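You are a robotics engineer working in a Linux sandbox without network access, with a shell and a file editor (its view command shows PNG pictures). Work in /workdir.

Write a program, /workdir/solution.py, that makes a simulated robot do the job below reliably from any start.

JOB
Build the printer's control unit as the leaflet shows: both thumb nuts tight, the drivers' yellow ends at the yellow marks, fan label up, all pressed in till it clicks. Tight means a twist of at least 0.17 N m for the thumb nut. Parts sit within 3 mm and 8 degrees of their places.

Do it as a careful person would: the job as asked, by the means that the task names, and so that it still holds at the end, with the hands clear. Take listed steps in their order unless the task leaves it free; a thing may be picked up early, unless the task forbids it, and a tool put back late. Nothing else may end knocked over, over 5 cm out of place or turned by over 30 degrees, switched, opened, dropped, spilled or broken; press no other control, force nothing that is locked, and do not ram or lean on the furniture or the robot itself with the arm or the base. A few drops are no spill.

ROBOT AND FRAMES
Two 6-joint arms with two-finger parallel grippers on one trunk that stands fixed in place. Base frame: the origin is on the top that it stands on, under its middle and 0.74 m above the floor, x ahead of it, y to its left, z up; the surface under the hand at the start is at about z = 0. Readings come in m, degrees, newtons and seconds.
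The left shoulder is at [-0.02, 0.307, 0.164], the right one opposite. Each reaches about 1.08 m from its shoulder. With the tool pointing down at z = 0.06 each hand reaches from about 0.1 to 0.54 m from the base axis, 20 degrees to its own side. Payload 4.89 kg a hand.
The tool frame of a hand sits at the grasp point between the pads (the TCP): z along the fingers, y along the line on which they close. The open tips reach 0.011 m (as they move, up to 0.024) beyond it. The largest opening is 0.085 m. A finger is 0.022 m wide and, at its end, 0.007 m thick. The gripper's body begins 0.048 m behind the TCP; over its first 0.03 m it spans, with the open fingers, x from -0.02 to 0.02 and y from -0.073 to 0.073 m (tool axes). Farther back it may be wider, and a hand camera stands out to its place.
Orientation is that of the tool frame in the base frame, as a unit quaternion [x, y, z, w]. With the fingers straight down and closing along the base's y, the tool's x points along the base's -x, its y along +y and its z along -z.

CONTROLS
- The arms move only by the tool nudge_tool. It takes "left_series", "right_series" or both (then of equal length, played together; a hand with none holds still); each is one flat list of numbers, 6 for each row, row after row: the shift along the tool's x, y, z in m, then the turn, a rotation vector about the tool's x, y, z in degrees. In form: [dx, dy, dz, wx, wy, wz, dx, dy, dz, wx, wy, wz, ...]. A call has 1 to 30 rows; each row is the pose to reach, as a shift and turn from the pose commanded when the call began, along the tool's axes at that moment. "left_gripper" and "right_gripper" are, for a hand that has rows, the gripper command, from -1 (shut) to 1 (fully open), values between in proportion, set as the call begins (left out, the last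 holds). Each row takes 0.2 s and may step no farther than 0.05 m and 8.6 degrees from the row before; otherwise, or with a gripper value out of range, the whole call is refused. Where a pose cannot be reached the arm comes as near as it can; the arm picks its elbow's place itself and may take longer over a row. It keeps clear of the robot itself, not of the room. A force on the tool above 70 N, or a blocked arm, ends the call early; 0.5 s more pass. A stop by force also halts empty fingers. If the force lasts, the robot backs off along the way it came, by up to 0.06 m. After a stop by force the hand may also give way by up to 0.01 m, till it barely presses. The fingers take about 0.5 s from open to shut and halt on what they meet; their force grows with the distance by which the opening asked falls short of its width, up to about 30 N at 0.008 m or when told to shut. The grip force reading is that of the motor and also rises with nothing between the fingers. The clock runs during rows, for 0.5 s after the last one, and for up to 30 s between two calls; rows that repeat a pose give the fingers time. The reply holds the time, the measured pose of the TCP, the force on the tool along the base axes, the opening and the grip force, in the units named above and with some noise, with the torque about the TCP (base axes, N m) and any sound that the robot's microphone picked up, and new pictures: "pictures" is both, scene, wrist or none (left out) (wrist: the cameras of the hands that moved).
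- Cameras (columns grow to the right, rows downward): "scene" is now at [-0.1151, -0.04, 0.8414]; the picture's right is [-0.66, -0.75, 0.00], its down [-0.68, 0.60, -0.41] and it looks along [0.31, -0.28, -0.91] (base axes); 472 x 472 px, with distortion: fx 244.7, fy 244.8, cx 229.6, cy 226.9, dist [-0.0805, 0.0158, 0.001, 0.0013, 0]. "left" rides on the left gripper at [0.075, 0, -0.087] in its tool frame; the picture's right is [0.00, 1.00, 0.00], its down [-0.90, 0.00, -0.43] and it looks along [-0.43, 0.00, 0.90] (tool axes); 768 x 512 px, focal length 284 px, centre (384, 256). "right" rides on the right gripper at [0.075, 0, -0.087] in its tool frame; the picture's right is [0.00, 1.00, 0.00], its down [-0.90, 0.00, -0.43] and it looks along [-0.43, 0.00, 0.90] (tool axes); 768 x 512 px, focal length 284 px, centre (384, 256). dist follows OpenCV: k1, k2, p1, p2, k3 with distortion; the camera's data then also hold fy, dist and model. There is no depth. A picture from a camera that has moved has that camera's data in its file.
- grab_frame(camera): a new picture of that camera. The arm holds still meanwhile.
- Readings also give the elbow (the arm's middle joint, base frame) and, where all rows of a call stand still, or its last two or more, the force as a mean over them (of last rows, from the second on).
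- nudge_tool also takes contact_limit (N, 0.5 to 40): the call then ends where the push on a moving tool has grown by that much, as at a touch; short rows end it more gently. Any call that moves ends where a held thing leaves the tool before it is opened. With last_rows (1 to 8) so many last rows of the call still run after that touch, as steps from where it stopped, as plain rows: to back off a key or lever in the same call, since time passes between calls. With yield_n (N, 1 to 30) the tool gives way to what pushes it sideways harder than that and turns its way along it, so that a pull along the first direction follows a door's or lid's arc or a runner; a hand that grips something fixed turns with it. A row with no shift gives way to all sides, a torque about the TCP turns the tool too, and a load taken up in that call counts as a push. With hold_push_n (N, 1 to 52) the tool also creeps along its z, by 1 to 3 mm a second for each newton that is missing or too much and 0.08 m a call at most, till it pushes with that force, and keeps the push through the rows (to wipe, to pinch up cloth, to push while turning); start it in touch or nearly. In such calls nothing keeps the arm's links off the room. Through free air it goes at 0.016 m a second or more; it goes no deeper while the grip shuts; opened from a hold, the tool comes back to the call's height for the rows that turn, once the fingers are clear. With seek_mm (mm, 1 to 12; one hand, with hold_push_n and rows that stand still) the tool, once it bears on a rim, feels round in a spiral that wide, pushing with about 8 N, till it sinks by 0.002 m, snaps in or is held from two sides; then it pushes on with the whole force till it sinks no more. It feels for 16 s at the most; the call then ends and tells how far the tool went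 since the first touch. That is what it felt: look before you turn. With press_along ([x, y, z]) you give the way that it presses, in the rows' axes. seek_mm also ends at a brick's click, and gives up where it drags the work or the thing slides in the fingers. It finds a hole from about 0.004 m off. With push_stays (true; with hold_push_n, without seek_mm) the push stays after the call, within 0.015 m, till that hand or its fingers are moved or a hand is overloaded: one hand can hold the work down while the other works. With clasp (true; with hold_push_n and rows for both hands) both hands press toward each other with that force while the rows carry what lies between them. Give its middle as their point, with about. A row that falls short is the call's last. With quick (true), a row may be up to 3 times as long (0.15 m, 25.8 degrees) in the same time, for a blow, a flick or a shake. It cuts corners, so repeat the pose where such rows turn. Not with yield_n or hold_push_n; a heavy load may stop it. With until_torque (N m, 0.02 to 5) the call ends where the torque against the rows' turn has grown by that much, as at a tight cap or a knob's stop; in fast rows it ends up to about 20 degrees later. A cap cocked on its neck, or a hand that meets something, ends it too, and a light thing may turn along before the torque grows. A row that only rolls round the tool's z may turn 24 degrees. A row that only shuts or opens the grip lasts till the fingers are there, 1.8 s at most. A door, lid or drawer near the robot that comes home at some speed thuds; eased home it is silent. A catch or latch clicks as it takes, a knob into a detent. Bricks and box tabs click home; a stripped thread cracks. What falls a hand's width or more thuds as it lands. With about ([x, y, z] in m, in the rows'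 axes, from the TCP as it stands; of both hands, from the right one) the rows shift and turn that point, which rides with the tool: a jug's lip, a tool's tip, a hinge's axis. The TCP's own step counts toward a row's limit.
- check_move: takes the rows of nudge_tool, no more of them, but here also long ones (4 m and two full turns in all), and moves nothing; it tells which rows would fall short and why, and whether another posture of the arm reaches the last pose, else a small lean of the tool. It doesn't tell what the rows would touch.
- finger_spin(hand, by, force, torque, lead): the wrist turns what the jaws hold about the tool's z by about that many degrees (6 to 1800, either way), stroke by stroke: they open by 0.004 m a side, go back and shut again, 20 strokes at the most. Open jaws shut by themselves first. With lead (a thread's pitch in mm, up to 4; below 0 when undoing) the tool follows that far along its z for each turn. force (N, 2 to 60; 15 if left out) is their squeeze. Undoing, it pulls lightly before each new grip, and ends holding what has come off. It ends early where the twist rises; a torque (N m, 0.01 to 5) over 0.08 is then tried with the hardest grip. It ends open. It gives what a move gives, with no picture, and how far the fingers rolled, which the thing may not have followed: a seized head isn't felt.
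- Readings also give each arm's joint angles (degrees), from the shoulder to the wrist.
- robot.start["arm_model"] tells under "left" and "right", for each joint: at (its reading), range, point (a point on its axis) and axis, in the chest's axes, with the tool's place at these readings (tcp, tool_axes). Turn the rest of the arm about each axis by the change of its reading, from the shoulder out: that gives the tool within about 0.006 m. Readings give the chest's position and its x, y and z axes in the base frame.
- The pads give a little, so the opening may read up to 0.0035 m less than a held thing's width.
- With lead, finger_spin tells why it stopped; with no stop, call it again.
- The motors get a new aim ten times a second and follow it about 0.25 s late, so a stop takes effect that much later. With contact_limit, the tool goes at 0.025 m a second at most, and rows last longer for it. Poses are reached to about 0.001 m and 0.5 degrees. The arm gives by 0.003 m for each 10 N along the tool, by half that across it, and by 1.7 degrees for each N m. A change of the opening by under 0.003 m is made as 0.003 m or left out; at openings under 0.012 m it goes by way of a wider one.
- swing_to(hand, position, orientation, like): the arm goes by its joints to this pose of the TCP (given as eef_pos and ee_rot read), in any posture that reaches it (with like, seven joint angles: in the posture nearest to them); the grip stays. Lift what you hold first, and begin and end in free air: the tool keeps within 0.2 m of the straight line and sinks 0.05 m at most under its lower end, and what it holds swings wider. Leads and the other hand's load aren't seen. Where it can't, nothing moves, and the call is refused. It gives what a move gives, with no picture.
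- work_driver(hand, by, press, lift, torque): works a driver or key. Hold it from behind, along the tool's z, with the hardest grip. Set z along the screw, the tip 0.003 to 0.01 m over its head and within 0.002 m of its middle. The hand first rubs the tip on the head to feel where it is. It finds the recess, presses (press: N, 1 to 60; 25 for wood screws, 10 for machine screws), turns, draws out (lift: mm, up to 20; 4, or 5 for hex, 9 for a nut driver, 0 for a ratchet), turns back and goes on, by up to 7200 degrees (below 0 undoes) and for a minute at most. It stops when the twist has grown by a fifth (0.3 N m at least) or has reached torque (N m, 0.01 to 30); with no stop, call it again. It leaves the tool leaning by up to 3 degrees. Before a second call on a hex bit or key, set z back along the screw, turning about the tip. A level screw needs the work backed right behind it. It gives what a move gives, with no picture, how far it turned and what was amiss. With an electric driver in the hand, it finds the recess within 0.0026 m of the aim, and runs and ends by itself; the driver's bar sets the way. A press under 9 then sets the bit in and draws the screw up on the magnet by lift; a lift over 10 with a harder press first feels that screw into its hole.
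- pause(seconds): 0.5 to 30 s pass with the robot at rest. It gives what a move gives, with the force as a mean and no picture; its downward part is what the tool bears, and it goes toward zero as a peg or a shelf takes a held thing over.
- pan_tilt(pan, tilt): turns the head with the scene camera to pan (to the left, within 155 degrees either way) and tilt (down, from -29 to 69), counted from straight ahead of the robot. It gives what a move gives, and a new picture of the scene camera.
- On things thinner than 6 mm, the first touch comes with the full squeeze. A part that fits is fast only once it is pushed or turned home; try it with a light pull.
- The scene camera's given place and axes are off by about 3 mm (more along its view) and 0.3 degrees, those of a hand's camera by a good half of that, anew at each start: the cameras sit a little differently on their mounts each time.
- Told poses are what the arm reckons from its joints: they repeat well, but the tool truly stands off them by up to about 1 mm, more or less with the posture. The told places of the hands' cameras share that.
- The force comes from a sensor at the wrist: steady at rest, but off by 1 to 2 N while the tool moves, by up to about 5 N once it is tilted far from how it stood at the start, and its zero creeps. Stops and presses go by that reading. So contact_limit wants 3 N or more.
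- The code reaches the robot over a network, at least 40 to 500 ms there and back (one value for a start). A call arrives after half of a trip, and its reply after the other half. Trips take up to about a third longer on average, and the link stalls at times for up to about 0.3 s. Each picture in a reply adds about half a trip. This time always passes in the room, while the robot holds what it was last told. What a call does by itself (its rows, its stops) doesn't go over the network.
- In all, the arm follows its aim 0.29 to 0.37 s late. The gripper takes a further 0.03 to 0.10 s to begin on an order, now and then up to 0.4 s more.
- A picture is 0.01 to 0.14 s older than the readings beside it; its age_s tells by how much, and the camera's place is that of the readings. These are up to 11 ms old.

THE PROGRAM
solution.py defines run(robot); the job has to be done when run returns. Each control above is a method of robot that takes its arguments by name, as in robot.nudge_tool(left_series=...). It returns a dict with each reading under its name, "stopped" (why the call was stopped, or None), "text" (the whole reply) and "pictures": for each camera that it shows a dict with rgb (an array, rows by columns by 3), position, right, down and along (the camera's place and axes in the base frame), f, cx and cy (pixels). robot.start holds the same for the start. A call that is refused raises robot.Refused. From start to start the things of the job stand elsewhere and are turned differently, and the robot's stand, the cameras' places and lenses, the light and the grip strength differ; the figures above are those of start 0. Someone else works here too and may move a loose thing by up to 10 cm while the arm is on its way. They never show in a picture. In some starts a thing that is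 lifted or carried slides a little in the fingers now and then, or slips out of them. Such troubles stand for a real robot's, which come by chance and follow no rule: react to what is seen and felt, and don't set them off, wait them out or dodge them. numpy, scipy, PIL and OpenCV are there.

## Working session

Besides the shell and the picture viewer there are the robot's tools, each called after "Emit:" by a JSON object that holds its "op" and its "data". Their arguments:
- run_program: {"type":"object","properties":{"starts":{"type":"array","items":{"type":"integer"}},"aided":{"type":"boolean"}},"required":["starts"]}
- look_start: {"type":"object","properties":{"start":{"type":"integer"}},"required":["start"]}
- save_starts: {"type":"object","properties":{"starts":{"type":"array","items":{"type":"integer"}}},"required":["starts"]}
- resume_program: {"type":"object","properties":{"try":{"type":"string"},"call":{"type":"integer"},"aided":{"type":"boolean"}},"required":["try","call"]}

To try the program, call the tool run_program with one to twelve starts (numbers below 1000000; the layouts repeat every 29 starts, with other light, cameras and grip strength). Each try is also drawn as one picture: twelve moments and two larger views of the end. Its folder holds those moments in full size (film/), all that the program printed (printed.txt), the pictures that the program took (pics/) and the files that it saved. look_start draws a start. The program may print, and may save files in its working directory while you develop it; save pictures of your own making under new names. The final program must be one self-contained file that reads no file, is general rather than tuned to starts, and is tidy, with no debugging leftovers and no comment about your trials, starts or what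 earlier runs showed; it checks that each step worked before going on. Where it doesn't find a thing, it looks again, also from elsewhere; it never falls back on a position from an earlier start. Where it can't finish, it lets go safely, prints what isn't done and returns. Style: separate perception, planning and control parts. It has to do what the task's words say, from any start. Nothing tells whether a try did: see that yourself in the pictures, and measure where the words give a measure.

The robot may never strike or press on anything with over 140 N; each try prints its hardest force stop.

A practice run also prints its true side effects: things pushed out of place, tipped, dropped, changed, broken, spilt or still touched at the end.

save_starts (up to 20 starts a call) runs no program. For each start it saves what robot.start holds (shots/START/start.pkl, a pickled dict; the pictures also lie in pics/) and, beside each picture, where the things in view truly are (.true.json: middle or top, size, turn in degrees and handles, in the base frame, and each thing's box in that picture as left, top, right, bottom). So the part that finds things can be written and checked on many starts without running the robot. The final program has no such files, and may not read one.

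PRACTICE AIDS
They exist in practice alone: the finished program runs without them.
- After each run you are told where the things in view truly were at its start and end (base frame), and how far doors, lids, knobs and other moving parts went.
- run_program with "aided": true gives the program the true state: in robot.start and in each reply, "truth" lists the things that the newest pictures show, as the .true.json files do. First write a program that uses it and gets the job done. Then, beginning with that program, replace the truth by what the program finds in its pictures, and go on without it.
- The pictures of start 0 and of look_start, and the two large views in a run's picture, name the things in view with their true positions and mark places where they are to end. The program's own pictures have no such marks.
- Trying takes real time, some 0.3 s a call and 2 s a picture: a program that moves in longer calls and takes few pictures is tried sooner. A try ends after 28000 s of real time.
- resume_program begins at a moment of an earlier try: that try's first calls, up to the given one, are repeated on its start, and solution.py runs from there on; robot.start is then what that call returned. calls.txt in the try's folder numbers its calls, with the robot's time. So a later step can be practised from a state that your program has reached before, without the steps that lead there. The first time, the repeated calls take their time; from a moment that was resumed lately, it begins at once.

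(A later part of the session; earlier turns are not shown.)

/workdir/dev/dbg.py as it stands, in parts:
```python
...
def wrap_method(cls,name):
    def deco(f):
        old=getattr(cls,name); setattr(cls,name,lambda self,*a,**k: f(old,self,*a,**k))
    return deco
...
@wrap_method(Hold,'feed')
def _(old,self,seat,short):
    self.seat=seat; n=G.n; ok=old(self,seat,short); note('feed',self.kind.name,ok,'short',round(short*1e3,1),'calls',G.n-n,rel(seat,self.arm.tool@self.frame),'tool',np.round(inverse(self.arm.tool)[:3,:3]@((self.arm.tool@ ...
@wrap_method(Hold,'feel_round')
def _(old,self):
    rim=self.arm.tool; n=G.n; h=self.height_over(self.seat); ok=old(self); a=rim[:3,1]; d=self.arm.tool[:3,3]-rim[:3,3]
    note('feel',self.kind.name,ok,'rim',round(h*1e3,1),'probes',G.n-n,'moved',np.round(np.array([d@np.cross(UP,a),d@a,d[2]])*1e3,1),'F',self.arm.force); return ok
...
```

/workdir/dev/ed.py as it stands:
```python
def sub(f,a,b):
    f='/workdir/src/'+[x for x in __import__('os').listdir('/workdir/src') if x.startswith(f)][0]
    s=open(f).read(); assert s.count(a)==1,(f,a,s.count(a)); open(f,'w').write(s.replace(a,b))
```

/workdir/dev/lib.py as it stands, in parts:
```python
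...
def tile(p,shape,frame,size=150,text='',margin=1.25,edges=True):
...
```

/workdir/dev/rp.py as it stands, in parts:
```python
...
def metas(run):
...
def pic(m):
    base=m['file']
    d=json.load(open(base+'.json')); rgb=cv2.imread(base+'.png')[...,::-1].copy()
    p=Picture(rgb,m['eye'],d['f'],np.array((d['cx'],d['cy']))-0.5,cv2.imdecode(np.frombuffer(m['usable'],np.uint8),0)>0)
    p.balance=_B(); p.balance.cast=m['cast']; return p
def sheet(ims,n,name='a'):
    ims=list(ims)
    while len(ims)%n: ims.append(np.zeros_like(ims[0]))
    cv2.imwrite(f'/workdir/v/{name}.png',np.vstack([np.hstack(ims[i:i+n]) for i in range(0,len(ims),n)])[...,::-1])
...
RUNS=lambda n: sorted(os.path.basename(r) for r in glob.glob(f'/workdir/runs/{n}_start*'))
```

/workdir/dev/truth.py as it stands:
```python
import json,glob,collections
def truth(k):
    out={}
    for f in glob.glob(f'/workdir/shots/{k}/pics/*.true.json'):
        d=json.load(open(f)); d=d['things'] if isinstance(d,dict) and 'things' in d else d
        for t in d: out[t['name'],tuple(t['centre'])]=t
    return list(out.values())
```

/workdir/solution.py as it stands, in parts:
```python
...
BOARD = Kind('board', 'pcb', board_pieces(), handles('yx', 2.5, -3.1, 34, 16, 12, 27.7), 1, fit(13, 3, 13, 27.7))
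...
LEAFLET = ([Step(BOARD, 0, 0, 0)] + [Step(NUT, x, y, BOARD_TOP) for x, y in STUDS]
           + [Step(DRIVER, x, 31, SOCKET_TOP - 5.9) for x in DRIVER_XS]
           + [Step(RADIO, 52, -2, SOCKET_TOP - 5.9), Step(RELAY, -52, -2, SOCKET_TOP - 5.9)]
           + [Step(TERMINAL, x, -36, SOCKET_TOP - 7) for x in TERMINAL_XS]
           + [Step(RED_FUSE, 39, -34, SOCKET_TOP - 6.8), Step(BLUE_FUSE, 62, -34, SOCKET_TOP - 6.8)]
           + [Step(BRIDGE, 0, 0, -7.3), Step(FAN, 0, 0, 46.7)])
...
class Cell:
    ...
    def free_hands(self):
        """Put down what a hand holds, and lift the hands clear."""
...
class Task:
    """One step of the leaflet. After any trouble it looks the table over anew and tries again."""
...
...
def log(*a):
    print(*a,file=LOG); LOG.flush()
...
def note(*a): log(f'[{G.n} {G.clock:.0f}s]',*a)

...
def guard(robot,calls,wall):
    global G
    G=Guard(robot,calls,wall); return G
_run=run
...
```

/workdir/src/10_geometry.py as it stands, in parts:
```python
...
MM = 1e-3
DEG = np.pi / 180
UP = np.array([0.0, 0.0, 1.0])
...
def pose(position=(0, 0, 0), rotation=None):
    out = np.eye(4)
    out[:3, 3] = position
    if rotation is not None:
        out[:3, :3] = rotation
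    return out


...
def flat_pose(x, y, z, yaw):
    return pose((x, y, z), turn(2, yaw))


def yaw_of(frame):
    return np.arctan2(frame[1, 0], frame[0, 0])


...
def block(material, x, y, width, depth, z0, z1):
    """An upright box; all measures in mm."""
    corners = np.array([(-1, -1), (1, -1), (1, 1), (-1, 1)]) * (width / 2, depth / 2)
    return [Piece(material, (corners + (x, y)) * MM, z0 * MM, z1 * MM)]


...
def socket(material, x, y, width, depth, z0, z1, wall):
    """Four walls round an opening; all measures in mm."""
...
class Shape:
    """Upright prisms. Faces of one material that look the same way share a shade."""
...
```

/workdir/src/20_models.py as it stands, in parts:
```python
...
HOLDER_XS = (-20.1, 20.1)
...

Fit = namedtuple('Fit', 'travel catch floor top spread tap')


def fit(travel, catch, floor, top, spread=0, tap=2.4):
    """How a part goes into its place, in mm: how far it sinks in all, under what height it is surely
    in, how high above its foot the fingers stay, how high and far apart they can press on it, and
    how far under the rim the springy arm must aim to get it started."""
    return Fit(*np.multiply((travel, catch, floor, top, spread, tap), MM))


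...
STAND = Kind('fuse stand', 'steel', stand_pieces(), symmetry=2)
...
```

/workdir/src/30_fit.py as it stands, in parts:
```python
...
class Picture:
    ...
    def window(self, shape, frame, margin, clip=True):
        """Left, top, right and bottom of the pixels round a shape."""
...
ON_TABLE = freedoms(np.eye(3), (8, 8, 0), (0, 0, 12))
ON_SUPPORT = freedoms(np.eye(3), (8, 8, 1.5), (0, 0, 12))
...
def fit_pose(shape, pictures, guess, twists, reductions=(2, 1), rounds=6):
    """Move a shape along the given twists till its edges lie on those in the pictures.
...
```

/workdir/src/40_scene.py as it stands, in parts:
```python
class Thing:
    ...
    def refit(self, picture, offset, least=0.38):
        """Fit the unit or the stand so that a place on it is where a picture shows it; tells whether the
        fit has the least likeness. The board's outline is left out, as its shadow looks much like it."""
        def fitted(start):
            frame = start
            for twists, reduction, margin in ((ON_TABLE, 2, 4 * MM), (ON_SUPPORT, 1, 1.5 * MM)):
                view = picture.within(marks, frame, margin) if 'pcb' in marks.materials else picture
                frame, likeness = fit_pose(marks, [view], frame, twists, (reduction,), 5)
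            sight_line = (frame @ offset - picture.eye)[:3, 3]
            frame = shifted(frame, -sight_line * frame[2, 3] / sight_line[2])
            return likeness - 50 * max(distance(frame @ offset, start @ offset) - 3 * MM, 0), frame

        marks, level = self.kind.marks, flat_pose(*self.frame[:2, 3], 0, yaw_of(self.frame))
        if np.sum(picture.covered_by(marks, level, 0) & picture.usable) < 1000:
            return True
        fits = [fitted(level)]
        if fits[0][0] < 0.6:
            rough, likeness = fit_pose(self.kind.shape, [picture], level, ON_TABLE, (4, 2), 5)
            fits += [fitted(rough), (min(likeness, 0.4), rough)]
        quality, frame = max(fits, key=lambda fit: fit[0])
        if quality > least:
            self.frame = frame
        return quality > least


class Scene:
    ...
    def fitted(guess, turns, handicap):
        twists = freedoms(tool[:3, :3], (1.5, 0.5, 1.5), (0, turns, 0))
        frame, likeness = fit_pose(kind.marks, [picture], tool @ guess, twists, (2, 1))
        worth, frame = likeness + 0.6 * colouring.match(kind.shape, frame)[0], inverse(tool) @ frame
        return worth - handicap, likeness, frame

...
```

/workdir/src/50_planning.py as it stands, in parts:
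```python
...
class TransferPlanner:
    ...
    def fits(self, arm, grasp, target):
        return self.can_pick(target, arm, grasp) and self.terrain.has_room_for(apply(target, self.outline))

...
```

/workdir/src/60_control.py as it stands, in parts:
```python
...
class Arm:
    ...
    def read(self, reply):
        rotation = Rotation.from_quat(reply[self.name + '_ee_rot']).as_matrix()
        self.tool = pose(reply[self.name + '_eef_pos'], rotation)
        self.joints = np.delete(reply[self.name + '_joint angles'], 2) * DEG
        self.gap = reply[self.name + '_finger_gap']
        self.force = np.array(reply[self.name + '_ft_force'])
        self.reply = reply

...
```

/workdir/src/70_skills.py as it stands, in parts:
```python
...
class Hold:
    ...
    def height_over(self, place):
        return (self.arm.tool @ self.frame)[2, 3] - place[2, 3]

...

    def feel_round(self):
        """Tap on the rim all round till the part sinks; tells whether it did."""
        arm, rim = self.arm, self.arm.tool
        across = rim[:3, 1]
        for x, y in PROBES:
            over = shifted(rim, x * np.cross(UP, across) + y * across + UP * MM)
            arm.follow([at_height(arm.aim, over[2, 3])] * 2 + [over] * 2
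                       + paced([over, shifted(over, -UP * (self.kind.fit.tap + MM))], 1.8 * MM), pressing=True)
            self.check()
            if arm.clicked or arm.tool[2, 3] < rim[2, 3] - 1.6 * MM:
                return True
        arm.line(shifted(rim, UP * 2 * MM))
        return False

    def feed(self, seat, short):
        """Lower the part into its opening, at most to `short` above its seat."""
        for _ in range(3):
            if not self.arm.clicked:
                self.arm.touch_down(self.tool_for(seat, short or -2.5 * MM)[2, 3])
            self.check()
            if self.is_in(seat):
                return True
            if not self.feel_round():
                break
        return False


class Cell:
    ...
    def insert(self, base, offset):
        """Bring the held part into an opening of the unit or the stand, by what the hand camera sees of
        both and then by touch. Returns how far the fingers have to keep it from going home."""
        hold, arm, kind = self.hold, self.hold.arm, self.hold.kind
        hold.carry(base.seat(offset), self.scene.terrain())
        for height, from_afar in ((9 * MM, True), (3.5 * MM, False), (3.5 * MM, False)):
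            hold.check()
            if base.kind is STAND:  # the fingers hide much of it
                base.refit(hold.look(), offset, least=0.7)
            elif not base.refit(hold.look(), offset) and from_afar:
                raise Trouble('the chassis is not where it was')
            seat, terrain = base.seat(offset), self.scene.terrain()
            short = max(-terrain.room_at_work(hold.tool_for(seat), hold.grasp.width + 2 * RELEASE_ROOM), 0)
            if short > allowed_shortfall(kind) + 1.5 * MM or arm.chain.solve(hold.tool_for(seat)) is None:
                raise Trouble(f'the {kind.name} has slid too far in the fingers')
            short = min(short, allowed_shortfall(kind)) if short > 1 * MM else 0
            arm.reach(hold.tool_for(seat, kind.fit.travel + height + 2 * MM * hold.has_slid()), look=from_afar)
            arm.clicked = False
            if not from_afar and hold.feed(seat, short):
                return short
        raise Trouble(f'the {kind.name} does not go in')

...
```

```bash
cd /workdir && cat dev/lib.py | head -30; cat > dev/t120.py <<'E'
exec(open('/workdir/dev/rp.py').read())
cv2.setNumThreads(1); ims=[]
def raw(p,shape,frame,size):
    l,t,r,b=p.window(shape,frame,2,clip=False); h=int(max(r-l,b-t)*1.15/2)+2; cu,cv=(l+r)//2,(t+b)//2
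    f=size/(2*h); M=np.array([[f,0,-(cu-h)*f+(f-1)/2],[0,f,-(cv-h)*f+(f-1)/2]])
    return cv2.warpAffine(p.rgb,M,(size,size),flags=cv2.INTER_CUBIC)
for r in RUNS('024')+RUNS('023'):
    M=metas(r); P={m['n']:m for m in M if m['tag']=='pic'}; H={m['n']:m for m in M if m['tag']=='hand'}
    for m in M:
        if m['tag']=='refit' and m['kind']=='fuse stand' and m['n'] not in H:
            p=pic(P[m['n']]); T=[t for t in m['truth'] if t['name']=='fuse stand']
            print(r,m['n'],(m['frame'][:2,3]-T[0]['centre'][:2])*1e3 if T else None, T[0] if T else None, yaw_of(m['frame'])/DEG)
            ims+= [raw(p,STAND.shape,m['frame'],400), tile(p,STAND.shape,m['frame'],400,f"{r[-3:]} {m['n']}",1.15)]
sheet(ims[:12],4)
E
timeout 300 python dev/t120.py
```

```text
import sys,json,glob,time,pickle,os
sys.path.insert(0,'/workdir/dev')
import vw
from truth import truth
for _f in sorted(glob.glob('/workdir/src/*.py')): exec(compile(open(_f).read(),_f,'exec'))
np.set_printoptions(precision=3,suppress=True,linewidth=170)
def start(k): return pickle.load(open(f'/workdir/shots/{k}/start.pkl','rb'))
def unpack(t): return Picture(t[0],t[1],t[2],t[3],t[4])
def data(path):
    D=[(tag,h,unpack(p),S,e) for tag,h,p,S,e in pickle.load(open(path,'rb'))]; B={'left':WhiteBalance(),'right':WhiteBalance()}
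    for d in D: d[2].usable=d[2].usable&~d[2].behind(d[3]); d[2].balance=B[d[1]]; B[d[1]].learn(d[2])
    return D
def u8(x): return (np.clip(x,0,1)*255).astype(np.uint8)
CHASSIS=unit_kind([])
KINDS={k.name:k for k in (CHASSIS,BOARD,NUT,DRIVER,RADIO,RELAY,TERMINAL,RED_FUSE,BLUE_FUSE,BRIDGE,FAN)}
def tile(p,shape,frame,size=150,text='',margin=1.25,edges=True):
    l,t,r,b=p.window(shape,frame,2,clip=False); h=int(max(r-l,b-t)*margin/2)+2; cu,cv=(l+r)//2,(t+b)//2
    w=(cu-h,cv-h,cu+h,cv+h); f=max(1,int(np.ceil(size/(2*h))))
    M=np.array([[f,0,-w[0]*f+(f-1)/2],[0,f,-w[1]*f+(f-1)/2]],float)
    im=cv2.warpAffine(u8((p.rgb/255.)**0.8),M,(2*h*f,2*h*f),flags=cv2.INTER_CUBIC)
    if edges:
        sh,_=p.draw(shape,frame,w,f); e=(sh!=np.roll(sh,1,0))|(sh!=np.roll(sh,1,1))
        im[e]=(im[e]*0.45+np.array([255,0,255])*0.55).astype(np.uint8)
    im=cv2.resize(im,(size,size),interpolation=cv2.INTER_AREA)
    cv2.putText(im,text,(2,10),0,0.35,(255,255,0),1); return im
def survey_data(k):
    D=[d for d in data(sorted(glob.glob(f'/workdir/runs/0[01][8923]_start{k}/data.pkl'))[-1]) if d[0]=='survey']; T={}
    for t in truth(k)+[t for d in D if isinstance(d[4],list) for t in d[4]]: T[t['name'],tuple(t['centre'])]=t
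    return [d[2] for d in D],list(T.values())
TRUE_NAME={'board':'control board','thumb nut':'thumb nut','driver':'stepper driver','radio':'radio module','relay':'relay','terminal block':'terminal block','red fuse':'blade fuse','blue fuse':'blade fuse','fan bridge':'fan bridge','fan':'board fan'}
024_start149 30 None None 90.02719664399392
024_start150 29 None None 89.82393936559396
024_start153 39 [0.082 0.483] {'name': 'fuse stand', 'centre': [0.403, 0.081, 0.006], 'size': [0.072, 0.04, 0.012], 'yaw': -90.0, 'tilt': 0, 'foot_top_z': [0.0, 0.012]} 89.99361304963537
```

View /workdir/v/a.png

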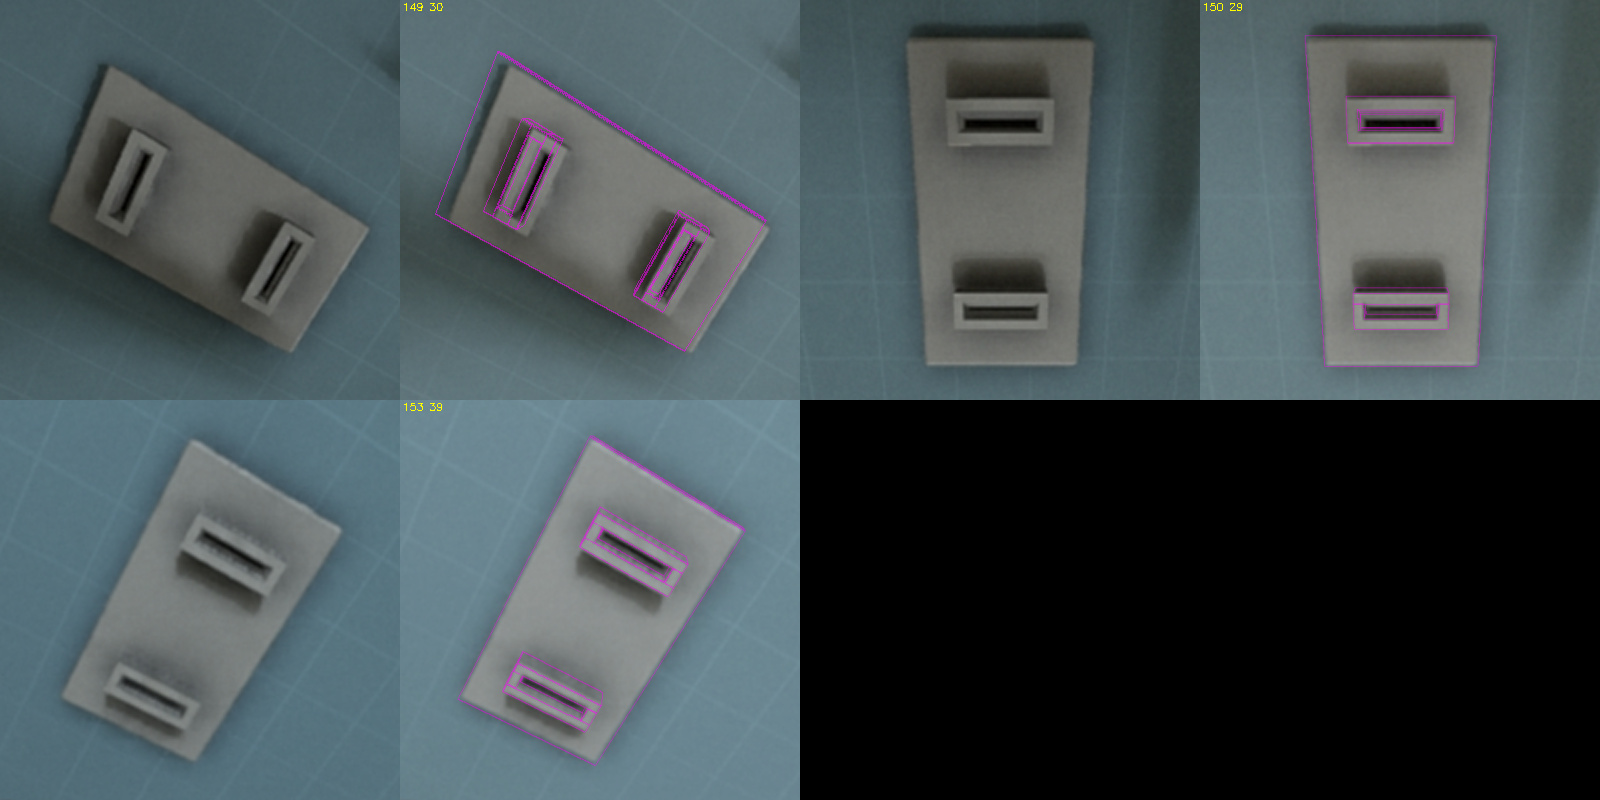

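```bash
cd /workdir && cat > dev/t121.py <<'E'
exec(open('/workdir/dev/rp.py').read())
cv2.setNumThreads(1); ims=[]
def stand_b():
    pieces = block('steel', 0, 0, 72, 40, 0, 4.3)
    for x in HOLDER_XS:
        pieces += socket('steel holder', x, 0, 8.4, 22.5, 4.3, 12, 2.1) + block('black', x, 0, 2.0, 16, 4.3, 10.7)
    return pieces
for name,shape in (('old',STAND.shape),('b',Shape(stand_b()))):
  for r in RUNS('024')+RUNS('023'):
    M=metas(r); P={m['n']:m for m in M if m['tag']=='pic'}; H={m['n']:m for m in M if m['tag']=='hand'}
    for m in M:
        if m['tag']=='refit' and m['kind']=='fuse stand' and m['n'] not in H:
            p=pic(P[m['n']]); out=[]
            for dx,dy in ((0,0),(-3,0),(3,0),(-6,0),(6,0),(0,3),(0,-3)):
                f=flat_pose(*m['before'][:2,3],0,yaw_of(m['before']))@pose((dx*MM,dy*MM,0))
                for tw,red in ((ON_TABLE,2),(ON_SUPPORT,1)): f,l=fit_pose(shape,[p],f,tw,(red,),5)
                out.append(f'{l:.2f} {np.round(f[:3,3]*1e3,1)}')
            print(name,r,m['n'],out)
E
timeout 300 python dev/t121.py
```

```text
old 024_start149 30 ['0.62 [ 402.8 -115.5    2.3]', '0.81 [ 401.6 -118.5   -2.3]', '0.62 [ 402.6 -115.4    1.7]', '0.54 [ 401.7 -120.6   -1.7]', '0.38 [ 401.7 -112.1   -1.9]', '0.58 [ 400.9 -115.5    2.4]', '0.63 [ 403.3 -115.6    3.2]']
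old 024_start150 29 ['0.81 [353.4 130.7  -2.1]', '0.81 [353.4 130.7  -2.1]', '0.56 [353.4 133.7   1.6]', '0.54 [353.5 128.   -3.2]', '0.29 [353.5 136.7  -2.4]', '0.57 [353.4 133.7   1.7]', '0.55 [353.5 133.7   1.7]']
old 024_start153 39 ['0.83 [402.9  81.7  -1.3]', '0.50 [402.9  79.9  -0.5]', '0.67 [402.8  84.5  -1.6]', '0.40 [402.7  75.7  -3. ]', '0.54 [403.   88.   -1.5]', '0.83 [402.9  81.7  -1.3]', '0.83 [402.9  81.8  -1.4]']
b 024_start149 30 ['0.82 [ 401.4 -118.1   -3.1]', '0.82 [ 401.8 -118.8   -1.4]', '0.63 [ 402.7 -115.5    1.9]', '0.52 [ 401.8 -120.6   -1.7]', '0.40 [ 401.6 -112.1   -2.1]', '0.58 [ 400.5 -116.    -1.6]', '0.64 [ 402.9 -115.5    2.4]']
b 024_start150 29 ['0.60 [353.4 133.6   1.5]', '0.83 [353.4 130.7  -2.1]', '0.60 [353.4 133.6   1.5]', '0.59 [353.5 127.9  -3.5]', '0.33 [353.4 137.   -2.2]', '0.60 [353.4 133.6   1.5]', '0.60 [353.6 133.6   1.5]']
b 024_start153 39 ['0.83 [403.   81.4  -1. ]', '0.48 [402.9  80.   -1.2]', '0.68 [402.8  84.2  -1.2]', '0.41 [402.9  75.8  -3.1]', '0.58 [403.1  87.3  -0.6]', '0.83 [403.   81.4  -1. ]', '0.82 [403.1  81.3  -0.7]']
```

```bash
cd /workdir && cat dev/x11.py dev/guard.py dev/build.sh && python - <<'E'
exec(open('/workdir/dev/ed.py').read())
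sub('40',"""        fits = [fitted(level)]
        if fits[0][0] < 0.6:
""","""        fits = [fitted(level @ pose((x * MM, 0, 0))) for x in ((0, -2.5, 2.5, -5, 5) if self.kind is STAND else (0,))]
        if max(quality for quality, _ in fits) < 0.6:
""")
sub('20',"def fit(travel, catch, floor, top, spread=0, tap=2.4):","def fit(travel, catch, floor, top, spread=0, tap=LIGHT_TAP / MM):")
sub('20',"Fit = namedtuple('Fit', 'travel catch floor top spread tap')\n","Fit = namedtuple('Fit', 'travel catch floor top spread tap')\nLIGHT_TAP = 2.4 * MM\n")
sub('70',"def feel_round(self):","def feel_round(self, tap):")
sub('70',"-UP * (self.kind.fit.tap + MM))","-UP * (tap + MM))")
sub('70',"def feed(self, seat, short):","def feed(self, seat, short, tap):")
sub('70',"if not self.feel_round():","if not self.feel_round(tap):")
sub('70',"hold.feed(seat, short):","hold.feed(seat, short, LIGHT_TAP if base.kind is STAND else kind.fit.tap):")
s=open('/workdir/dev/dbg.py').read()
s=s.replace("def _(old,self,seat,short):","def _(old,self,seat,short,tap):").replace("ok=old(self,seat,short);","ok=old(self,seat,short,tap);")
s=s.replace("""@wrap_method(Hold,'feel_round')
def _(old,self):""","""@wrap_method(Hold,'feel_round')
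def _(old,self,tap):""").replace("h=self.height_over(self.seat); ok=old(self); a=rim","h=self.height_over(self.seat); ok=old(self,tap); a=rim")
open('/workdir/dev/dbg.py','w').write(s)
E
cat src/50_planning.py
```

```text
SEEN=set()
@wrap_method(Task,'secure')
def _(old,self):
    if self.is_fast and self.kind not in SEEN and self.kind not in (BOARD,NUT,DRIVER):
        SEEN.add(self.kind); self.is_fast=False
    return old(self)
@wrap_method(Task,'carry_out')
def _(old,self):
    if not old(self):
        print('FAILED',self.kind.name)
        try: self.cell.free_hands()
        except Trouble: pass
    return True
Task.ATTEMPTS=3
ALL=list(LEAFLET)
def run(robot):
    global LEAFLET
    cv2.setNumThreads(1)
    LEAFLET=[ALL[i] for i in (0,8,9,10,13,14,15,16)]
    try: _run(guard(robot,700,1700))
    except SystemError: print('guard')
    except Exception: log(traceback.format_exc()); print(traceback.format_exc()[-300:])


import time, pickle, sys, traceback
class Guard:
    def __init__(s,r,calls,wall):
        s.r=r; s.left=calls; s.t0=time.time(); s.wall=wall; s.start=r.start; s.Refused=r.Refused; s.n=0; s.truth=r.start.get('truth'); s.clock=0
        s.f=open('calls.log','w')
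    def __getattr__(s,n):
        def f(**k):
            s.left-=1; s.n+=1
            if s.left<0 or time.time()-s.t0>s.wall or mem()>330: raise SystemError('guard')
            t=time.time(); o=getattr(s.r,n)(**k); s.clock=o.get('clock',s.clock)
            if o.get('truth'): s.truth=o['truth']
            kk={a:(f'{len(b)//6} rows '+str(np.round(b[-6:],4).tolist()) if a.endswith('series') else b) for a,b in k.items()}
            s.f.write(f'#{s.n} {n} {kk} wall {time.time()-t:.1f} total {time.time()-s.t0:.0f}\n'+'\n'.join('    '+l for l in o['text'].split('\n') if 'joint' not in l and 'elbow' not in l and 'chest' not in l and 'head pan' not in l)+'\n'); s.f.flush()
            return o
        return f
LOG=open('log.txt','w')
def log(*a):
    print(*a,file=LOG); LOG.flush()
np.set_printoptions(precision=4,suppress=True,linewidth=170)
def pack(p): return ((p.rgb*255+.5).astype(np.uint8),p.eye,p.focal,p.centre,p.usable)
#!/bin/bash
# usage: build.sh [dev script]
cd /workdir
if [ -z "$1" ]; then cat src/*.py > solution.py; else cat src/*.py dev/guard.py dev/dbg.py "$1" > solution.py; fi
python -c "import ast;ast.parse(open('/workdir/solution.py').read())"; wc -l solution.py


# =============================================================================
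# Planning: free space, grasps, transfers and routes
# =============================================================================

class Terrain:
    """How high the things on the table stand, as maps that are grown by various radii."""
    FINE, STEP, LINK_BALL = MAP_CELL / 4, 0.1 * MM, ((6, 50), (10, 45), (13, 35), (15, 20))

    def __init__(self, clutter, things):
        clutter = np.uint16(clutter / self.STEP)
        drawn, tops = np.zeros(np.multiply(clutter.shape, 4), np.uint16), []
        for thing in things:
            for piece in thing.kind.shape.pieces:
                corners = apply(thing.frame, [(x, y, z) for z in (piece.z0, piece.z1) for x, y in piece.outline])
                tops.append((corners[:, 2].max() / self.STEP, (corners[:, :2] - MAP_LOW) / self.FINE - 0.5))
        for top, cells in sorted(tops, key=lambda entry: entry[0]):
            cv2.fillConvexPoly(drawn, cv2.convexHull(np.int32(cells[:, ::-1] * 16)), float(top), shift=4)
        fine = np.maximum(drawn, cv2.resize(clutter, drawn.shape[::-1], interpolation=cv2.INTER_NEAREST))
        self.coarse = cv2.dilate(fine, np.ones((4, 4)), anchor=(0, 0))[::4, ::4].copy()
        self.maps = {'fingers': (cv2.dilate(fine, disc(1)), self.FINE), 'body': (cv2.dilate(fine, disc(4)), self.FINE),
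                     'parts': (cv2.dilate(self.coarse, disc(4)), MAP_CELL),
                     'travel': (np.maximum(cv2.dilate(self.coarse, disc(5)), 40 * MM / self.STEP), MAP_CELL),
                     'links': (np.max([cv2.dilate(self.coarse, disc(cells)) + lift * MM / self.STEP
                                       for cells, lift in self.LINK_BALL], 0), MAP_CELL)}

    def room(self, points, layer):
        """How far the lowest of these points is above a map."""
        heights, cell = self.maps[layer]
        rows, columns = ((points[:, :2] - MAP_LOW) / cell).astype(int).T
        return float(np.min(points[:, 2] - self.STEP * heights.take(rows * heights.shape[1] + columns, mode='clip')))

    def room_at_work(self, tool, gap):
        fingers, body = (apply(tool, points) for points in gripper_points(round(gap / MM)))
        return min(self.room(fingers, 'fingers') - 0.3 * MM, self.room(body, 'body') - 2.5 * MM)

    def has_room_for(self, points):
        """Whether a part with these points would lie on bare table."""
        return inside_work_area(points).all() and self.room(points * (1, 1, 0), 'parts') > -1 * MM

    def room_in_travel(self, tool, points):
        return self.room(apply(tool, points), 'travel') - 15 * MM

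    def lifted(self, tool, points):
        """The pose, raised if these points of the tool are too low for travel."""
        return shifted(tool, UP * max(-self.room_in_travel(tool, points), 0))

    def room_for_links(self, spheres):
        return self.room(np.vstack(spheres[1:3])[:, :3], 'links')

    def free_spots(self, radius, wishes, arm_bases):
        """For each wished point in turn a place near it with bare table all round; they are spread
        out, and not close to the arms' bases."""
        room = ndimage.distance_transform_edt(self.coarse < 1 * MM / self.STEP) * MAP_CELL
        usable = (room > radius) & inside_work_area(MAP_POINTS, 0.05) & (MAP_POINTS[..., 0] > 0.08)
        for base in arm_bases:
            usable &= np.linalg.norm(MAP_POINTS - base[:2], axis=2) > 0.23
        points, bonus, spots = MAP_POINTS[usable], 4 * np.minimum(room[usable], radius + 0.05), []
        for wish in wishes:
            if len(points):
                spots.append(points[np.argmin(np.linalg.norm(points - wish, axis=1) - bonus)])
                apart = np.linalg.norm(points - spots[-1], axis=1) > 0.085
                points, bonus = points[apart], bonus[apart]
        return spots


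SIDE_WALL, WIDE, NARROW, LAST_RESORT = 0.615, 14 * MM, -2 * MM, -9 * MM
CAMERA_POST = np.array([(-0.09, 0, z, 0.063) for z in np.arange(0, 0.9, 0.06)] + [(-0.04, 0, 0.04, 0.04)])


def sphere_room(a, b):
    return np.min(np.linalg.norm(a[:, None, :3] - b[:, :3], axis=2) - a[:, 3:] - b[:, 3])


def robot_room(spheres, other_arm):
    """How far an arm keeps from itself, the camera post, the other arm and the side wall."""
    trunk, outer, arm = spheres[0], np.vstack(spheres[2:]), np.vstack(spheres)
    return min(sphere_room(trunk, outer) + 4 * MM, sphere_room(outer, CAMERA_POST) - 28 * MM,
               sphere_room(arm, np.vstack([CAMERA_POST, other_arm])), SIDE_WALL - np.max(arm[:, 1] + arm[:, 3]))


Grasp = namedtuple('Grasp', 'frame width area rough', defaults=[False])
SIDE_ROOM, RELEASE_ROOM = 4 * MM, 2.5 * MM


def pad_position(kind, handle, approach, floors):
    """Fingertip positions, the best first, at which a pad covers much of a handle, keeps above
    the floors (up, level) and misses the rest of the part; with the area covered."""
    axis, plane = handle.axis, [1 - handle.axis, 2]
    basis = np.array([approach[plane], (-approach[2], approach[plane[0]])])

    def grid(low, high, steps):
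        return np.stack(np.meshgrid(*np.linspace(low, high, steps).T), -1).reshape(-1, 2)

    def covered(points, margin):
        along, across = np.moveaxis(np.float32(points @ basis.T) - np.float32(tips @ basis.T)[:, None], -1, 0)
        along, across = along - margin, np.abs(across) - PAD_WIDTH / 2 - margin
        return (along < 0) & (across < 0) & (along + across < -0.6 * PAD_CORNER)

    low, high = handle.low[plane], handle.high[plane]
    tips = grid(low - 10 * MM, high + 10 * MM, 56)
    for up, level in floors:
        tips = tips[tips @ up[plane] + np.min(pad_outline(0) @ basis @ up[plane]) > level]
    for piece in kind.shape.pieces:
        a, b = np.append(piece.outline.min(0), piece.z0), np.append(piece.outline.max(0), piece.z1)
        if any(a[axis] < end and b[axis] > start for start, end in (
                (handle.low[axis] - 15 * MM, handle.low[axis] - 0.3 * MM),
                (handle.high[axis] + 0.3 * MM, handle.high[axis] + 15 * MM))):
            tips = tips[~covered(grid(a[plane], b[plane], 9), 1 * MM).any(1)]
    if not len(tips):
        return []
    area = covered(grid(low + (high - low) / 24, high - (high - low) / 24, 12), 0).mean(1) * np.prod(high - low)
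    depth, offset = basis @ (tips - (low + high) / 2).T
    ample = min(np.prod(high - low), 3.5e-4)
    order = np.argsort(-1.2 * np.minimum(area / ample, 1) + 8 * depth + 12 * np.abs(offset))
    return [(tips[i], area[i]) for i in order[:150:3] if area[i] > min(30 * MM ** 2, 0.2 * ample)]


def pierces(shape, points):
    """Whether any of the points lies in or next to one of a shape's pieces."""
    low = np.array([(*piece.outline.min(0), piece.z0) for piece in shape.pieces]) - 2 * MM
    high = np.array([(*piece.outline.max(0), piece.z1) for piece in shape.pieces]) + 2 * MM
    near = points[np.all((points > low.min(0)) & (points < high.max(0)), 1)][:, None]
    return bool(np.any(np.all((near > low) & (near < high), 2)))


@functools.cache
def grasps_between(kind, source, target):
    """Grasps that suit a part on two floors, each given as (up in the part's frame, level)."""
    floors = [(np.array(up), level) for up, level in (source, target)]
    found = []
    for handle in kind.handles:
        closing = np.eye(3)[handle.axis]
        first, second = (up for up, _ in floors)
        swing = np.arctan2(np.cross(first, second) @ closing, first @ second)
        if max(abs(first @ closing), abs(second @ closing)) > 0.05 or abs(swing) > 130 * DEG:
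            continue
        tilts = (np.array([0, 20, -20, 35, -35]) * DEG if abs(swing) < 10 * DEG
                 else swing - np.sign(swing) * np.array([28, 35, 42, 49, 56]) * DEG)
        width = handle.high[handle.axis] - handle.low[handle.axis]
        body = gripper_points(round((width + 2 * SIDE_ROOM) / MM))[1]
        for tilt in tilts:
            approach = -turn(handle.axis, tilt) @ first
            positions = pad_position(kind, handle, approach, floors)
            for flip in (1, -1):
                for position, area in positions:
                    tip = (handle.low + handle.high) / 2
                    tip[[1 - handle.axis, 2]] = position
                    frame = pose(tip - approach * fingertip_reach(width), axes_from(approach, flip * closing))
                    points = apply(frame, body)
                    if all(np.min(points @ up) > level + 2 * MM for up, level in floors) and not pierces(kind.shape, points):
                        found.append(Grasp(frame, width, area))
                        break
    if kind is NUT and found and floors[0][0][2] > 0.99:
        found = [grasp._replace(frame=twin @ grasp.frame) for grasp in found for twin in kind.twins[:6]]
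    return found


def rough_grasps(thing, terrain):
    """Pinches from all sides, as deep as the terrain allows, for a part whose handles are out of reach."""
    middle = apply(thing.frame, thing.kind.shape.mass_centre)
    points = apply(thing.frame, edge_points(thing.kind.shape, 2 * MM))
    found = []
    for heading, tilt in itertools.product(np.arange(24) * 15 * DEG, np.array([0, 18, -18, 35, -35, 50, -50]) * DEG):
        tool = hand_pose(middle, heading, tilt)
        across = apply(inverse(tool), points)[:, 1]
        width, reach = np.ptp(across), fingertip_reach(min(np.ptp(across), FULL_GAP))
        if width > FULL_GAP - 2 * SIDE_ROOM:
            continue
        tool = tool @ pose((0, across.min() + width / 2, 5 * MM - reach))
        jaws = [(x, y, reach) for x in (-9 * MM, 0, 9 * MM) for y in np.linspace(-width / 2, width / 2, 12)]
        room = min(terrain.room_at_work(tool, width + 2 * SIDE_ROOM), terrain.room(apply(tool, jaws), 'fingers'))
        tool = shifted(tool, UP * max(1 * MM - room, 0))
        local = apply(inverse(tool), points)
        pinched = local[(np.abs(local[:, 0]) < PAD_WIDTH / 2) & (local[:, 2] < reach)]
        area = cv2.contourArea(cv2.convexHull(np.float32(pinched[:, ::2] / MM))) * MM ** 2 if len(pinched) > 2 else 0
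        if area > 25 * MM ** 2:
            askew = 1 - np.abs(tool[:3, 1] @ thing.frame[:3, :2]).max()
            found.append((3 * askew + 60 * MM ** 2 / area + 0.3 * abs(tilt),
                          Grasp(inverse(thing.frame) @ tool, width, area, True)))
    return [grasp for _, grasp in sorted(found, key=lambda entry: entry[0])]


def table_floor(kind, frame):
    """The floor that the table makes under a part, raised by a little room for the fingers."""
    up = kind.rest_of(frame)[2, :3]
    heights = kind.shape.vertices @ up
    return tuple(np.round(up, 4)), round(heights.min() + min(0.14 * np.ptp(heights), 1.5 * MM), 5)


def lean_of(tool):
    return np.arccos(np.clip(-tool[2, 2], -1, 1))


def backed_off(tool, kind):
    """The pose from which open fingers slide onto a part."""
    return tool @ pose((0, 0, -np.clip(kind.shape.radius, 30 * MM, 75 * MM)))


def lookout(tool, terrain):
    """A pose behind a grasp from which the hand camera looks down on the part."""
    if tool[2, 0] < 0:
        tool = pose(tool[:3, 3], axes_from(-UP, tool[:3, 1]))
    return terrain.lifted(tool @ pose((0, 0, -40 * MM)), hand_points(FULL_GAP))


def allowed_shortfall(kind):
    """How far above its seat a part may be let go, to be pressed home from the top."""
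    return 0 if kind in (BOARD, NUT) else kind.fit.travel - 3.5 * MM


class Transfer(namedtuple('Transfer', 'arm grasp target final cost')):
    @property
    def key(self):
        return self.arm.name, self.grasp.frame.round(2).tobytes(), self.final


class TransferPlanner:
    """Finds the next pick and place that brings a part nearer to one of some seats. A part that can't
    go there at once is set down in between: turned, stood up, or where the other arm reaches it."""
    HEADINGS = np.arange(12) * 30 * DEG

    def __init__(self, arms, scene, thing, seats, margin):
        self.arms, self.thing, self.kind, self.seats, self.margin = arms, thing, thing.kind, seats, margin
        self.terrain, self.whole_terrain = scene.terrain(without=thing), scene.terrain()
        self.outline, self.known = edge_points(self.kind.shape, 12 * MM), {}
        self.rests = {table_floor(self.kind, rest @ twin): rest @ twin
                      for rest in self.kind.firm_rests for twin in self.kind.twins[::-1]}
        radius = min(self.kind.shape.radius, 55 * MM) + 15 * MM
        on_the_way, between_arms = (2 * thing.centre[:2] + seats[0][:2, 3]) / 3, (0.33, 0)
        self.spots = self.terrain.free_spots(radius, [on_the_way, on_the_way, between_arms] * 5, scene.arm_bases)

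    def room(self, arm, tool, gap):
        """The room under an arm that works at this pose; -inf where it can't get there from above."""
        key = arm.name, tool.round(5).tobytes(), gap
            self.known[key] = -np.inf
            low, high = (arm.chain.solve(shifted(tool, UP * lift), 6 * DEG) for lift in (0, 70 * MM))
            if low is not None and high is not None and np.abs(high - low).max() < 45 * DEG:
                room, spheres = self.terrain.room_at_work(tool, gap), arm.chain.spheres(low)
                if (room > -self.kind.fit.travel and self.terrain.room_for_links(spheres) > 0
                        and all(robot_room(s, arm.other.parked) > self.margin for s in (spheres, arm.chain.spheres(high)))):
                    self.known[key] = room

    def can_pick(self, source, arm, grasp):
        return self.room(arm, source @ grasp.frame, grasp.width + 2 * SIDE_ROOM) >= 0

    def strain(self, grasp, *places):
        """A cost for small contact areas and for leaning."""
        return 25 * MM ** 2 / grasp.area + 0.4 * max(lean_of(place @ grasp.frame) for place in places)

    def seatings(self, floor):
        """Transfers that suit a seat, best with the camera looking down on it, for a part that lies on
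        this floor. Only fuses can't stand first."""
        if floor not in self.known:
            fit, found = self.kind.fit, self.known.setdefault(floor, [])
            levels = (fit.floor, fit.top - 6.8 * MM) if floor[0][2] > 0.99 else (fit.floor, 2 * MM) * (self.kind in FUSES)
            grasps = [grasp for level in levels for grasp in grasps_between(self.kind, floor, ((0, 0, 1), level))]
            for grasp, arm, seat, twin in itertools.product(grasps, self.arms, self.seats, self.kind.twins):
                tool = seat @ twin @ grasp.frame
                if tool[2, 0] > -0.4 and (self.kind is not NUT or lean_of(tool) < 2 * DEG):
                    short = max(0, *(-self.room(arm, tool, grasp.width + 2 * room) for room in (0, RELEASE_ROOM)))
                    cost = lean_of(tool) + 4 * max(-tool[2, 0], 0) + 0.3 * (short > 0) + 50 * short
                    if short <= allowed_shortfall(self.kind):
                        found.append(Transfer(arm, grasp, seat @ twin, True, cost))
        return self.known[floor]

    def into_seat(self, source):
        found = [option._replace(cost=option.cost + self.strain(option.grasp, source, option.target))
                 for option in self.seatings(table_floor(self.kind, source)) if self.can_pick(source, *option[:2])]
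        return sorted(found, key=lambda transfer: transfer.cost)

    def fits(self, arm, grasp, target):
        return self.can_pick(target, arm, grasp) and self.terrain.has_room_for(apply(target, self.outline))

    def via_table(self, source, spots, stops):
        """Transfers to the table from which the seat takes at most `stops` more set-downs."""
        options = [(self.strain(grasp, source, rest), arm, grasp, rest)
                   for floor, rest in self.rests.items() if stops or self.seatings(floor)
                   for grasp in grasps_between(self.kind, table_floor(self.kind, source), floor)
                   for arm in self.arms if self.can_pick(source, arm, grasp)]
        for spot in spots:
            found = []
            for (strain, arm, grasp, rest), heading in itertools.product(options, self.HEADINGS):
                target = flat_pose(*spot, 0, heading) @ rest
                if self.fits(arm, grasp, target):
                    cost = strain + self.cost_to_go(target, stops) + 0.1 * angle_between(source, target)
                    found.append(Transfer(arm, grasp, target, False, cost))
            yield from sorted((t for t in found if np.isfinite(t.cost)), key=lambda transfer: transfer.cost)[:8]

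    def cost_to_go(self, source, stops):
        key = source.round(4).tobytes(), stops
            nearby = sorted(self.spots, key=lambda spot: np.linalg.norm(spot - source[:2, 3]))[:1]
            onward = self.via_table(source, nearby, stops - 1) if stops else iter(self.into_seat(source))
            self.known[key] = getattr(next(onward, None), 'cost', np.inf)

    def open_places(self, arm, grasp, pitch=0):
        """Places where a hand can put the part down as it lies now, or pitched by some degrees."""
        rotation = (self.thing.frame @ grasp.frame)[:3, :3] @ turn(1, pitch * DEG) @ grasp.frame[:3, :3].T
        lying = shifted(grounded(self.kind.shape, rotation), UP * MM)
        places = (flat_pose(*spot, 0, heading) @ lying
                  for spot in self.spots for heading in sorted(wrap(self.HEADINGS), key=abs))
        return (place for place in places if self.fits(arm, grasp, place))

    def into_the_open(self, source):
        """Transfers that only get a part out of a tight place, or tip it out of an awkward pose."""
        for pitch, grasp, arm in itertools.product((0, 60, -60), rough_grasps(self.thing, self.terrain), self.arms):
            if self.can_pick(source, arm, grasp):
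                useful = (place for place in self.open_places(arm, grasp, pitch)
                          if any(np.isfinite(self.cost_to_go(self.kind.settled(place), stops)) for stops in (0, 1)))
                for place in itertools.islice(useful, 0, 7, 3):
                    yield Transfer(arm, grasp, place, False, 0)

    def presses(self):
        """(arm, tool) with which the fingertips bear on top of the seated part."""
        fit, seat = self.kind.fit, self.seats[0]
        top = seat[:3, 3] + UP * fit.top
        for tilt, arm, heading in itertools.product((0, 12, -12, 25, -25, 35), self.arms, range(0, 360, 90)):
            tool = hand_pose(top, yaw_of(seat) + heading * DEG, tilt * DEG)
            pad = apply(tool, [(x, 0, z) for z, x in pad_outline(fingertip_reach(fit.spread))])
            tool = shifted(tool, top - pad[pad[:, 2] < pad[:, 2].min() + 0.1 * MM].mean(0))
            if self.room(arm, tool, fit.spread) >= -1.5 * MM:
                yield arm, tool

    def is_passable(self, transfer):
        """Whether the arm has a way for each leg of a transfer."""
        arm, grasp, terrain = transfer.arm, transfer.grasp, self.whole_terrain
        pick, place = self.thing.frame @ grasp.frame, transfer.target @ grasp.frame
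        view, empty = lookout(pick, terrain), hand_points(FULL_GAP)
        legs = ((arm.park_pose, backed_off(place, self.kind), empty), (arm.aim, view, empty),
                (view, backed_off(pick, self.kind), hand_points(grasp.width + 2 * SIDE_ROOM)),
                (pick, place, hand_points(grasp.width, apply(inverse(grasp.frame), self.outline))))
        return all(plan_route(arm.chain, start, goal, terrain, points, arm.other.parked, self.margin)
                   for start, goal, points in legs)

    def next_transfer(self, shunned=()):
        """The transfer that needs the fewest set-downs, other than those with these keys; or None."""
        source = self.thing.frame
        if not any(map(self.seatings, [table_floor(self.kind, source), *self.rests])):
            return None
        transfers = itertools.chain(self.into_seat(source), self.via_table(source, self.spots, 0),
                                    self.via_table(source, self.spots[:8], 1), self.into_the_open(source))
        return next((option for option in transfers if option.key not in shunned and self.is_passable(option)), None)


def upper_envelope(values):
    """The lowest concave sequence that is nowhere under the values."""
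    out = np.array(values, float)
    for i, j in itertools.combinations(range(len(out)), 2):
        out[i:j + 1] = np.maximum(out[i:j + 1], np.linspace(values[i], values[j], j - i + 1))
    return out


def plan_route(chain, start, goal, terrain, points, other_arm, margin):
    """Tool poses from over the start to over the goal, straight or round the arm's base, and
    lifted where they have to be; or None. The points stand for the hand and what it holds."""
    def sweep(first, last, straight):
        count = int(np.max(np.abs(last - first) * (3, 3, 3, 2, 2, 1)) / (9 * DEG)) + 2
        tools = [chain.tool(q) for q in np.linspace(first, last, count)]
        line = np.linspace(tools[0][:3, 3], tools[-1][:3, 3], count)
        return [pose(position, tool[:3, :3]) for position, tool in zip(line, tools)] if straight else tools

    def lift_for(tool):
        q = chain.solve(tool)
        links = terrain.room_for_links(chain.spheres(q)) - 10 * MM if q is not None else np.inf
        return max(min(margin, 0) - min(terrain.room_in_travel(tool, points), links), 0)

    def lifted(tools):
        lifts = upper_envelope([lift_for(tool) for tool in tools])
        tools = [shifted(tool, UP * lift) for tool, lift in zip(tools, lifts)]
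        joints = [chain.solve(tool) for tool in tools]
        if any(q is None for q in joints) or np.abs(np.diff(joints, axis=0)).max() > 30 * DEG:
            return None
        return tools if all(robot_room(chain.spheres(q), other_arm) > margin for q in joints[1:]) else None

    first, last = (chain.solve(shifted(tool, UP * lift_for(tool))) for tool in (start, goal))
    arrival = chain.solve(goal)
    if any(q is None for q in (first, last, arrival)):
        return None
    if terrain.room_for_links(chain.spheres(arrival)) < 2 * min(margin, 0):
        return None
    middle = (first + last) / 2
    detours = [np.array([heading, lift * DEG, elbow * DEG, (lift + elbow) * DEG, 90 * DEG, middle[5]])
               for lift, elbow in ((-5, 115), (-15, 110), (5, 95), (-5, 85)) for heading in (middle[0], 0)]
    routes = itertools.chain(
        (sweep(first, last, straight) for straight in (True, False)),
        (sweep(first, detour, straight) + sweep(detour, last, straight)[1:]
         for detour in detours for straight in (True, False)))
    return next(filter(None, map(lifted, routes)), None)


def hand_points(gap, load=None):
    points = np.vstack(gripper_points(round(gap / MM)))[::3]
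    return points if load is None else np.vstack([points, load])


def hand_pose(position, heading, tilt=0.0):
    """The fingers pointing down; at heading 0 the camera is on the robot's side."""
    return pose(position, turn(2, heading) @ np.diag([-1.0, 1, -1]) @ turn(1, tilt))


SURVEY_VIEWS = [(name, hand_pose((x, y, 0.3), heading * DEG, tilt * DEG)) for name, x, y, heading, tilt in (
    ('left', 0.5, 0.0, 0, 0), ('left', 0.2, 0.0, 0, 0), ('left', 0.3, 0.1, -90, 20), ('left', 0.5, 0.2, 45, 20),
    ('right', 0.4, -0.2, 45, 20), ('right', 0.4, -0.5, -45, 20), ('right', 0.4, -0.7, -45, 20),
    ('right', 0.5, -0.8, 45, 20), ('right', 0.3, -0.9, -90, 20))]


def views_of(point, reach, arms, terrain, avoid=None):
    """(arm, tool) from which a camera sees a point from about this far above, the handiest first.
    With `avoid`, the camera keeps away from that position."""
    options = []
    for arm, heading, tilt, slant in itertools.product(arms, np.arange(12) * 30 * DEG, (0, 25, -25), (12, 28)):
        tool = hand_pose((0, 0, 0), heading, tilt * DEG)
        ray = tool[:3, :3] @ turn(1, -slant * DEG)[:, 2]
        tool = shifted(tool, point - reach * ray - apply(tool, arm.camera.mount[:3, 3]))
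        q = arm.chain.solve(tool, 8 * DEG)
        if q is not None and (avoid is None or np.linalg.norm(point - reach * ray - avoid) > 0.4 * reach):
            lift = max(-terrain.room_in_travel(tool, hand_points(FULL_GAP)), 0)
            cost = 2 * np.arccos(-ray[2]) + 0.01 * abs(tilt) + 25 * lift + 0.3 * np.abs(q - arm.joints).max()
            options.append((cost + 0.5 * (not arm.other.is_parked()), arm, shifted(tool, UP * lift)))
    for _, arm, tool in sorted(options, key=lambda option: option[0]):
        q = arm.chain.solve(tool, 8 * DEG)
        if q is not None and terrain.room_for_links(arm.chain.spheres(q)) > 0:
            if robot_room(arm.chain.spheres(q), arm.other.parked) > 20 * MM:
                yield arm, tool
```

```bash
cd /workdir && cat > dev/x15.py <<'E'
@wrap_method(Task,'carry_out')
def _(old,self):
    if not old(self):
        print('FAILED',self.kind.name)
        if self.kind is BOARD: return False
        try: self.cell.free_hands()
        except Trouble: pass
    return True
Task.ATTEMPTS=4
ALL=list(LEAFLET)
def run(robot):
    cv2.setNumThreads(1)
    try: _run(guard(robot,2000,4500))
    except SystemError: print('guard')
    except Exception: log(traceback.format_exc()); print(traceback.format_exc()[-300:])
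    note('END',f'wall {time.time()-G.t0:.0f} cpu {time.process_time():.0f} mem {mem()}')
E
dev/build.sh dev/x15.py; python -m pyflakes solution.py 2>/dev/null | head; du -sh runs; df -h /workdir | tail -1; free -m
```

```text
2366 solution.py
3.2G	runs
/dev/vda        252G  4.8G   77G   6% /
               total        used        free      shared  buff/cache   available
Mem:            3984         377        3459          13         383        3607
Swap:              0           0           0
```

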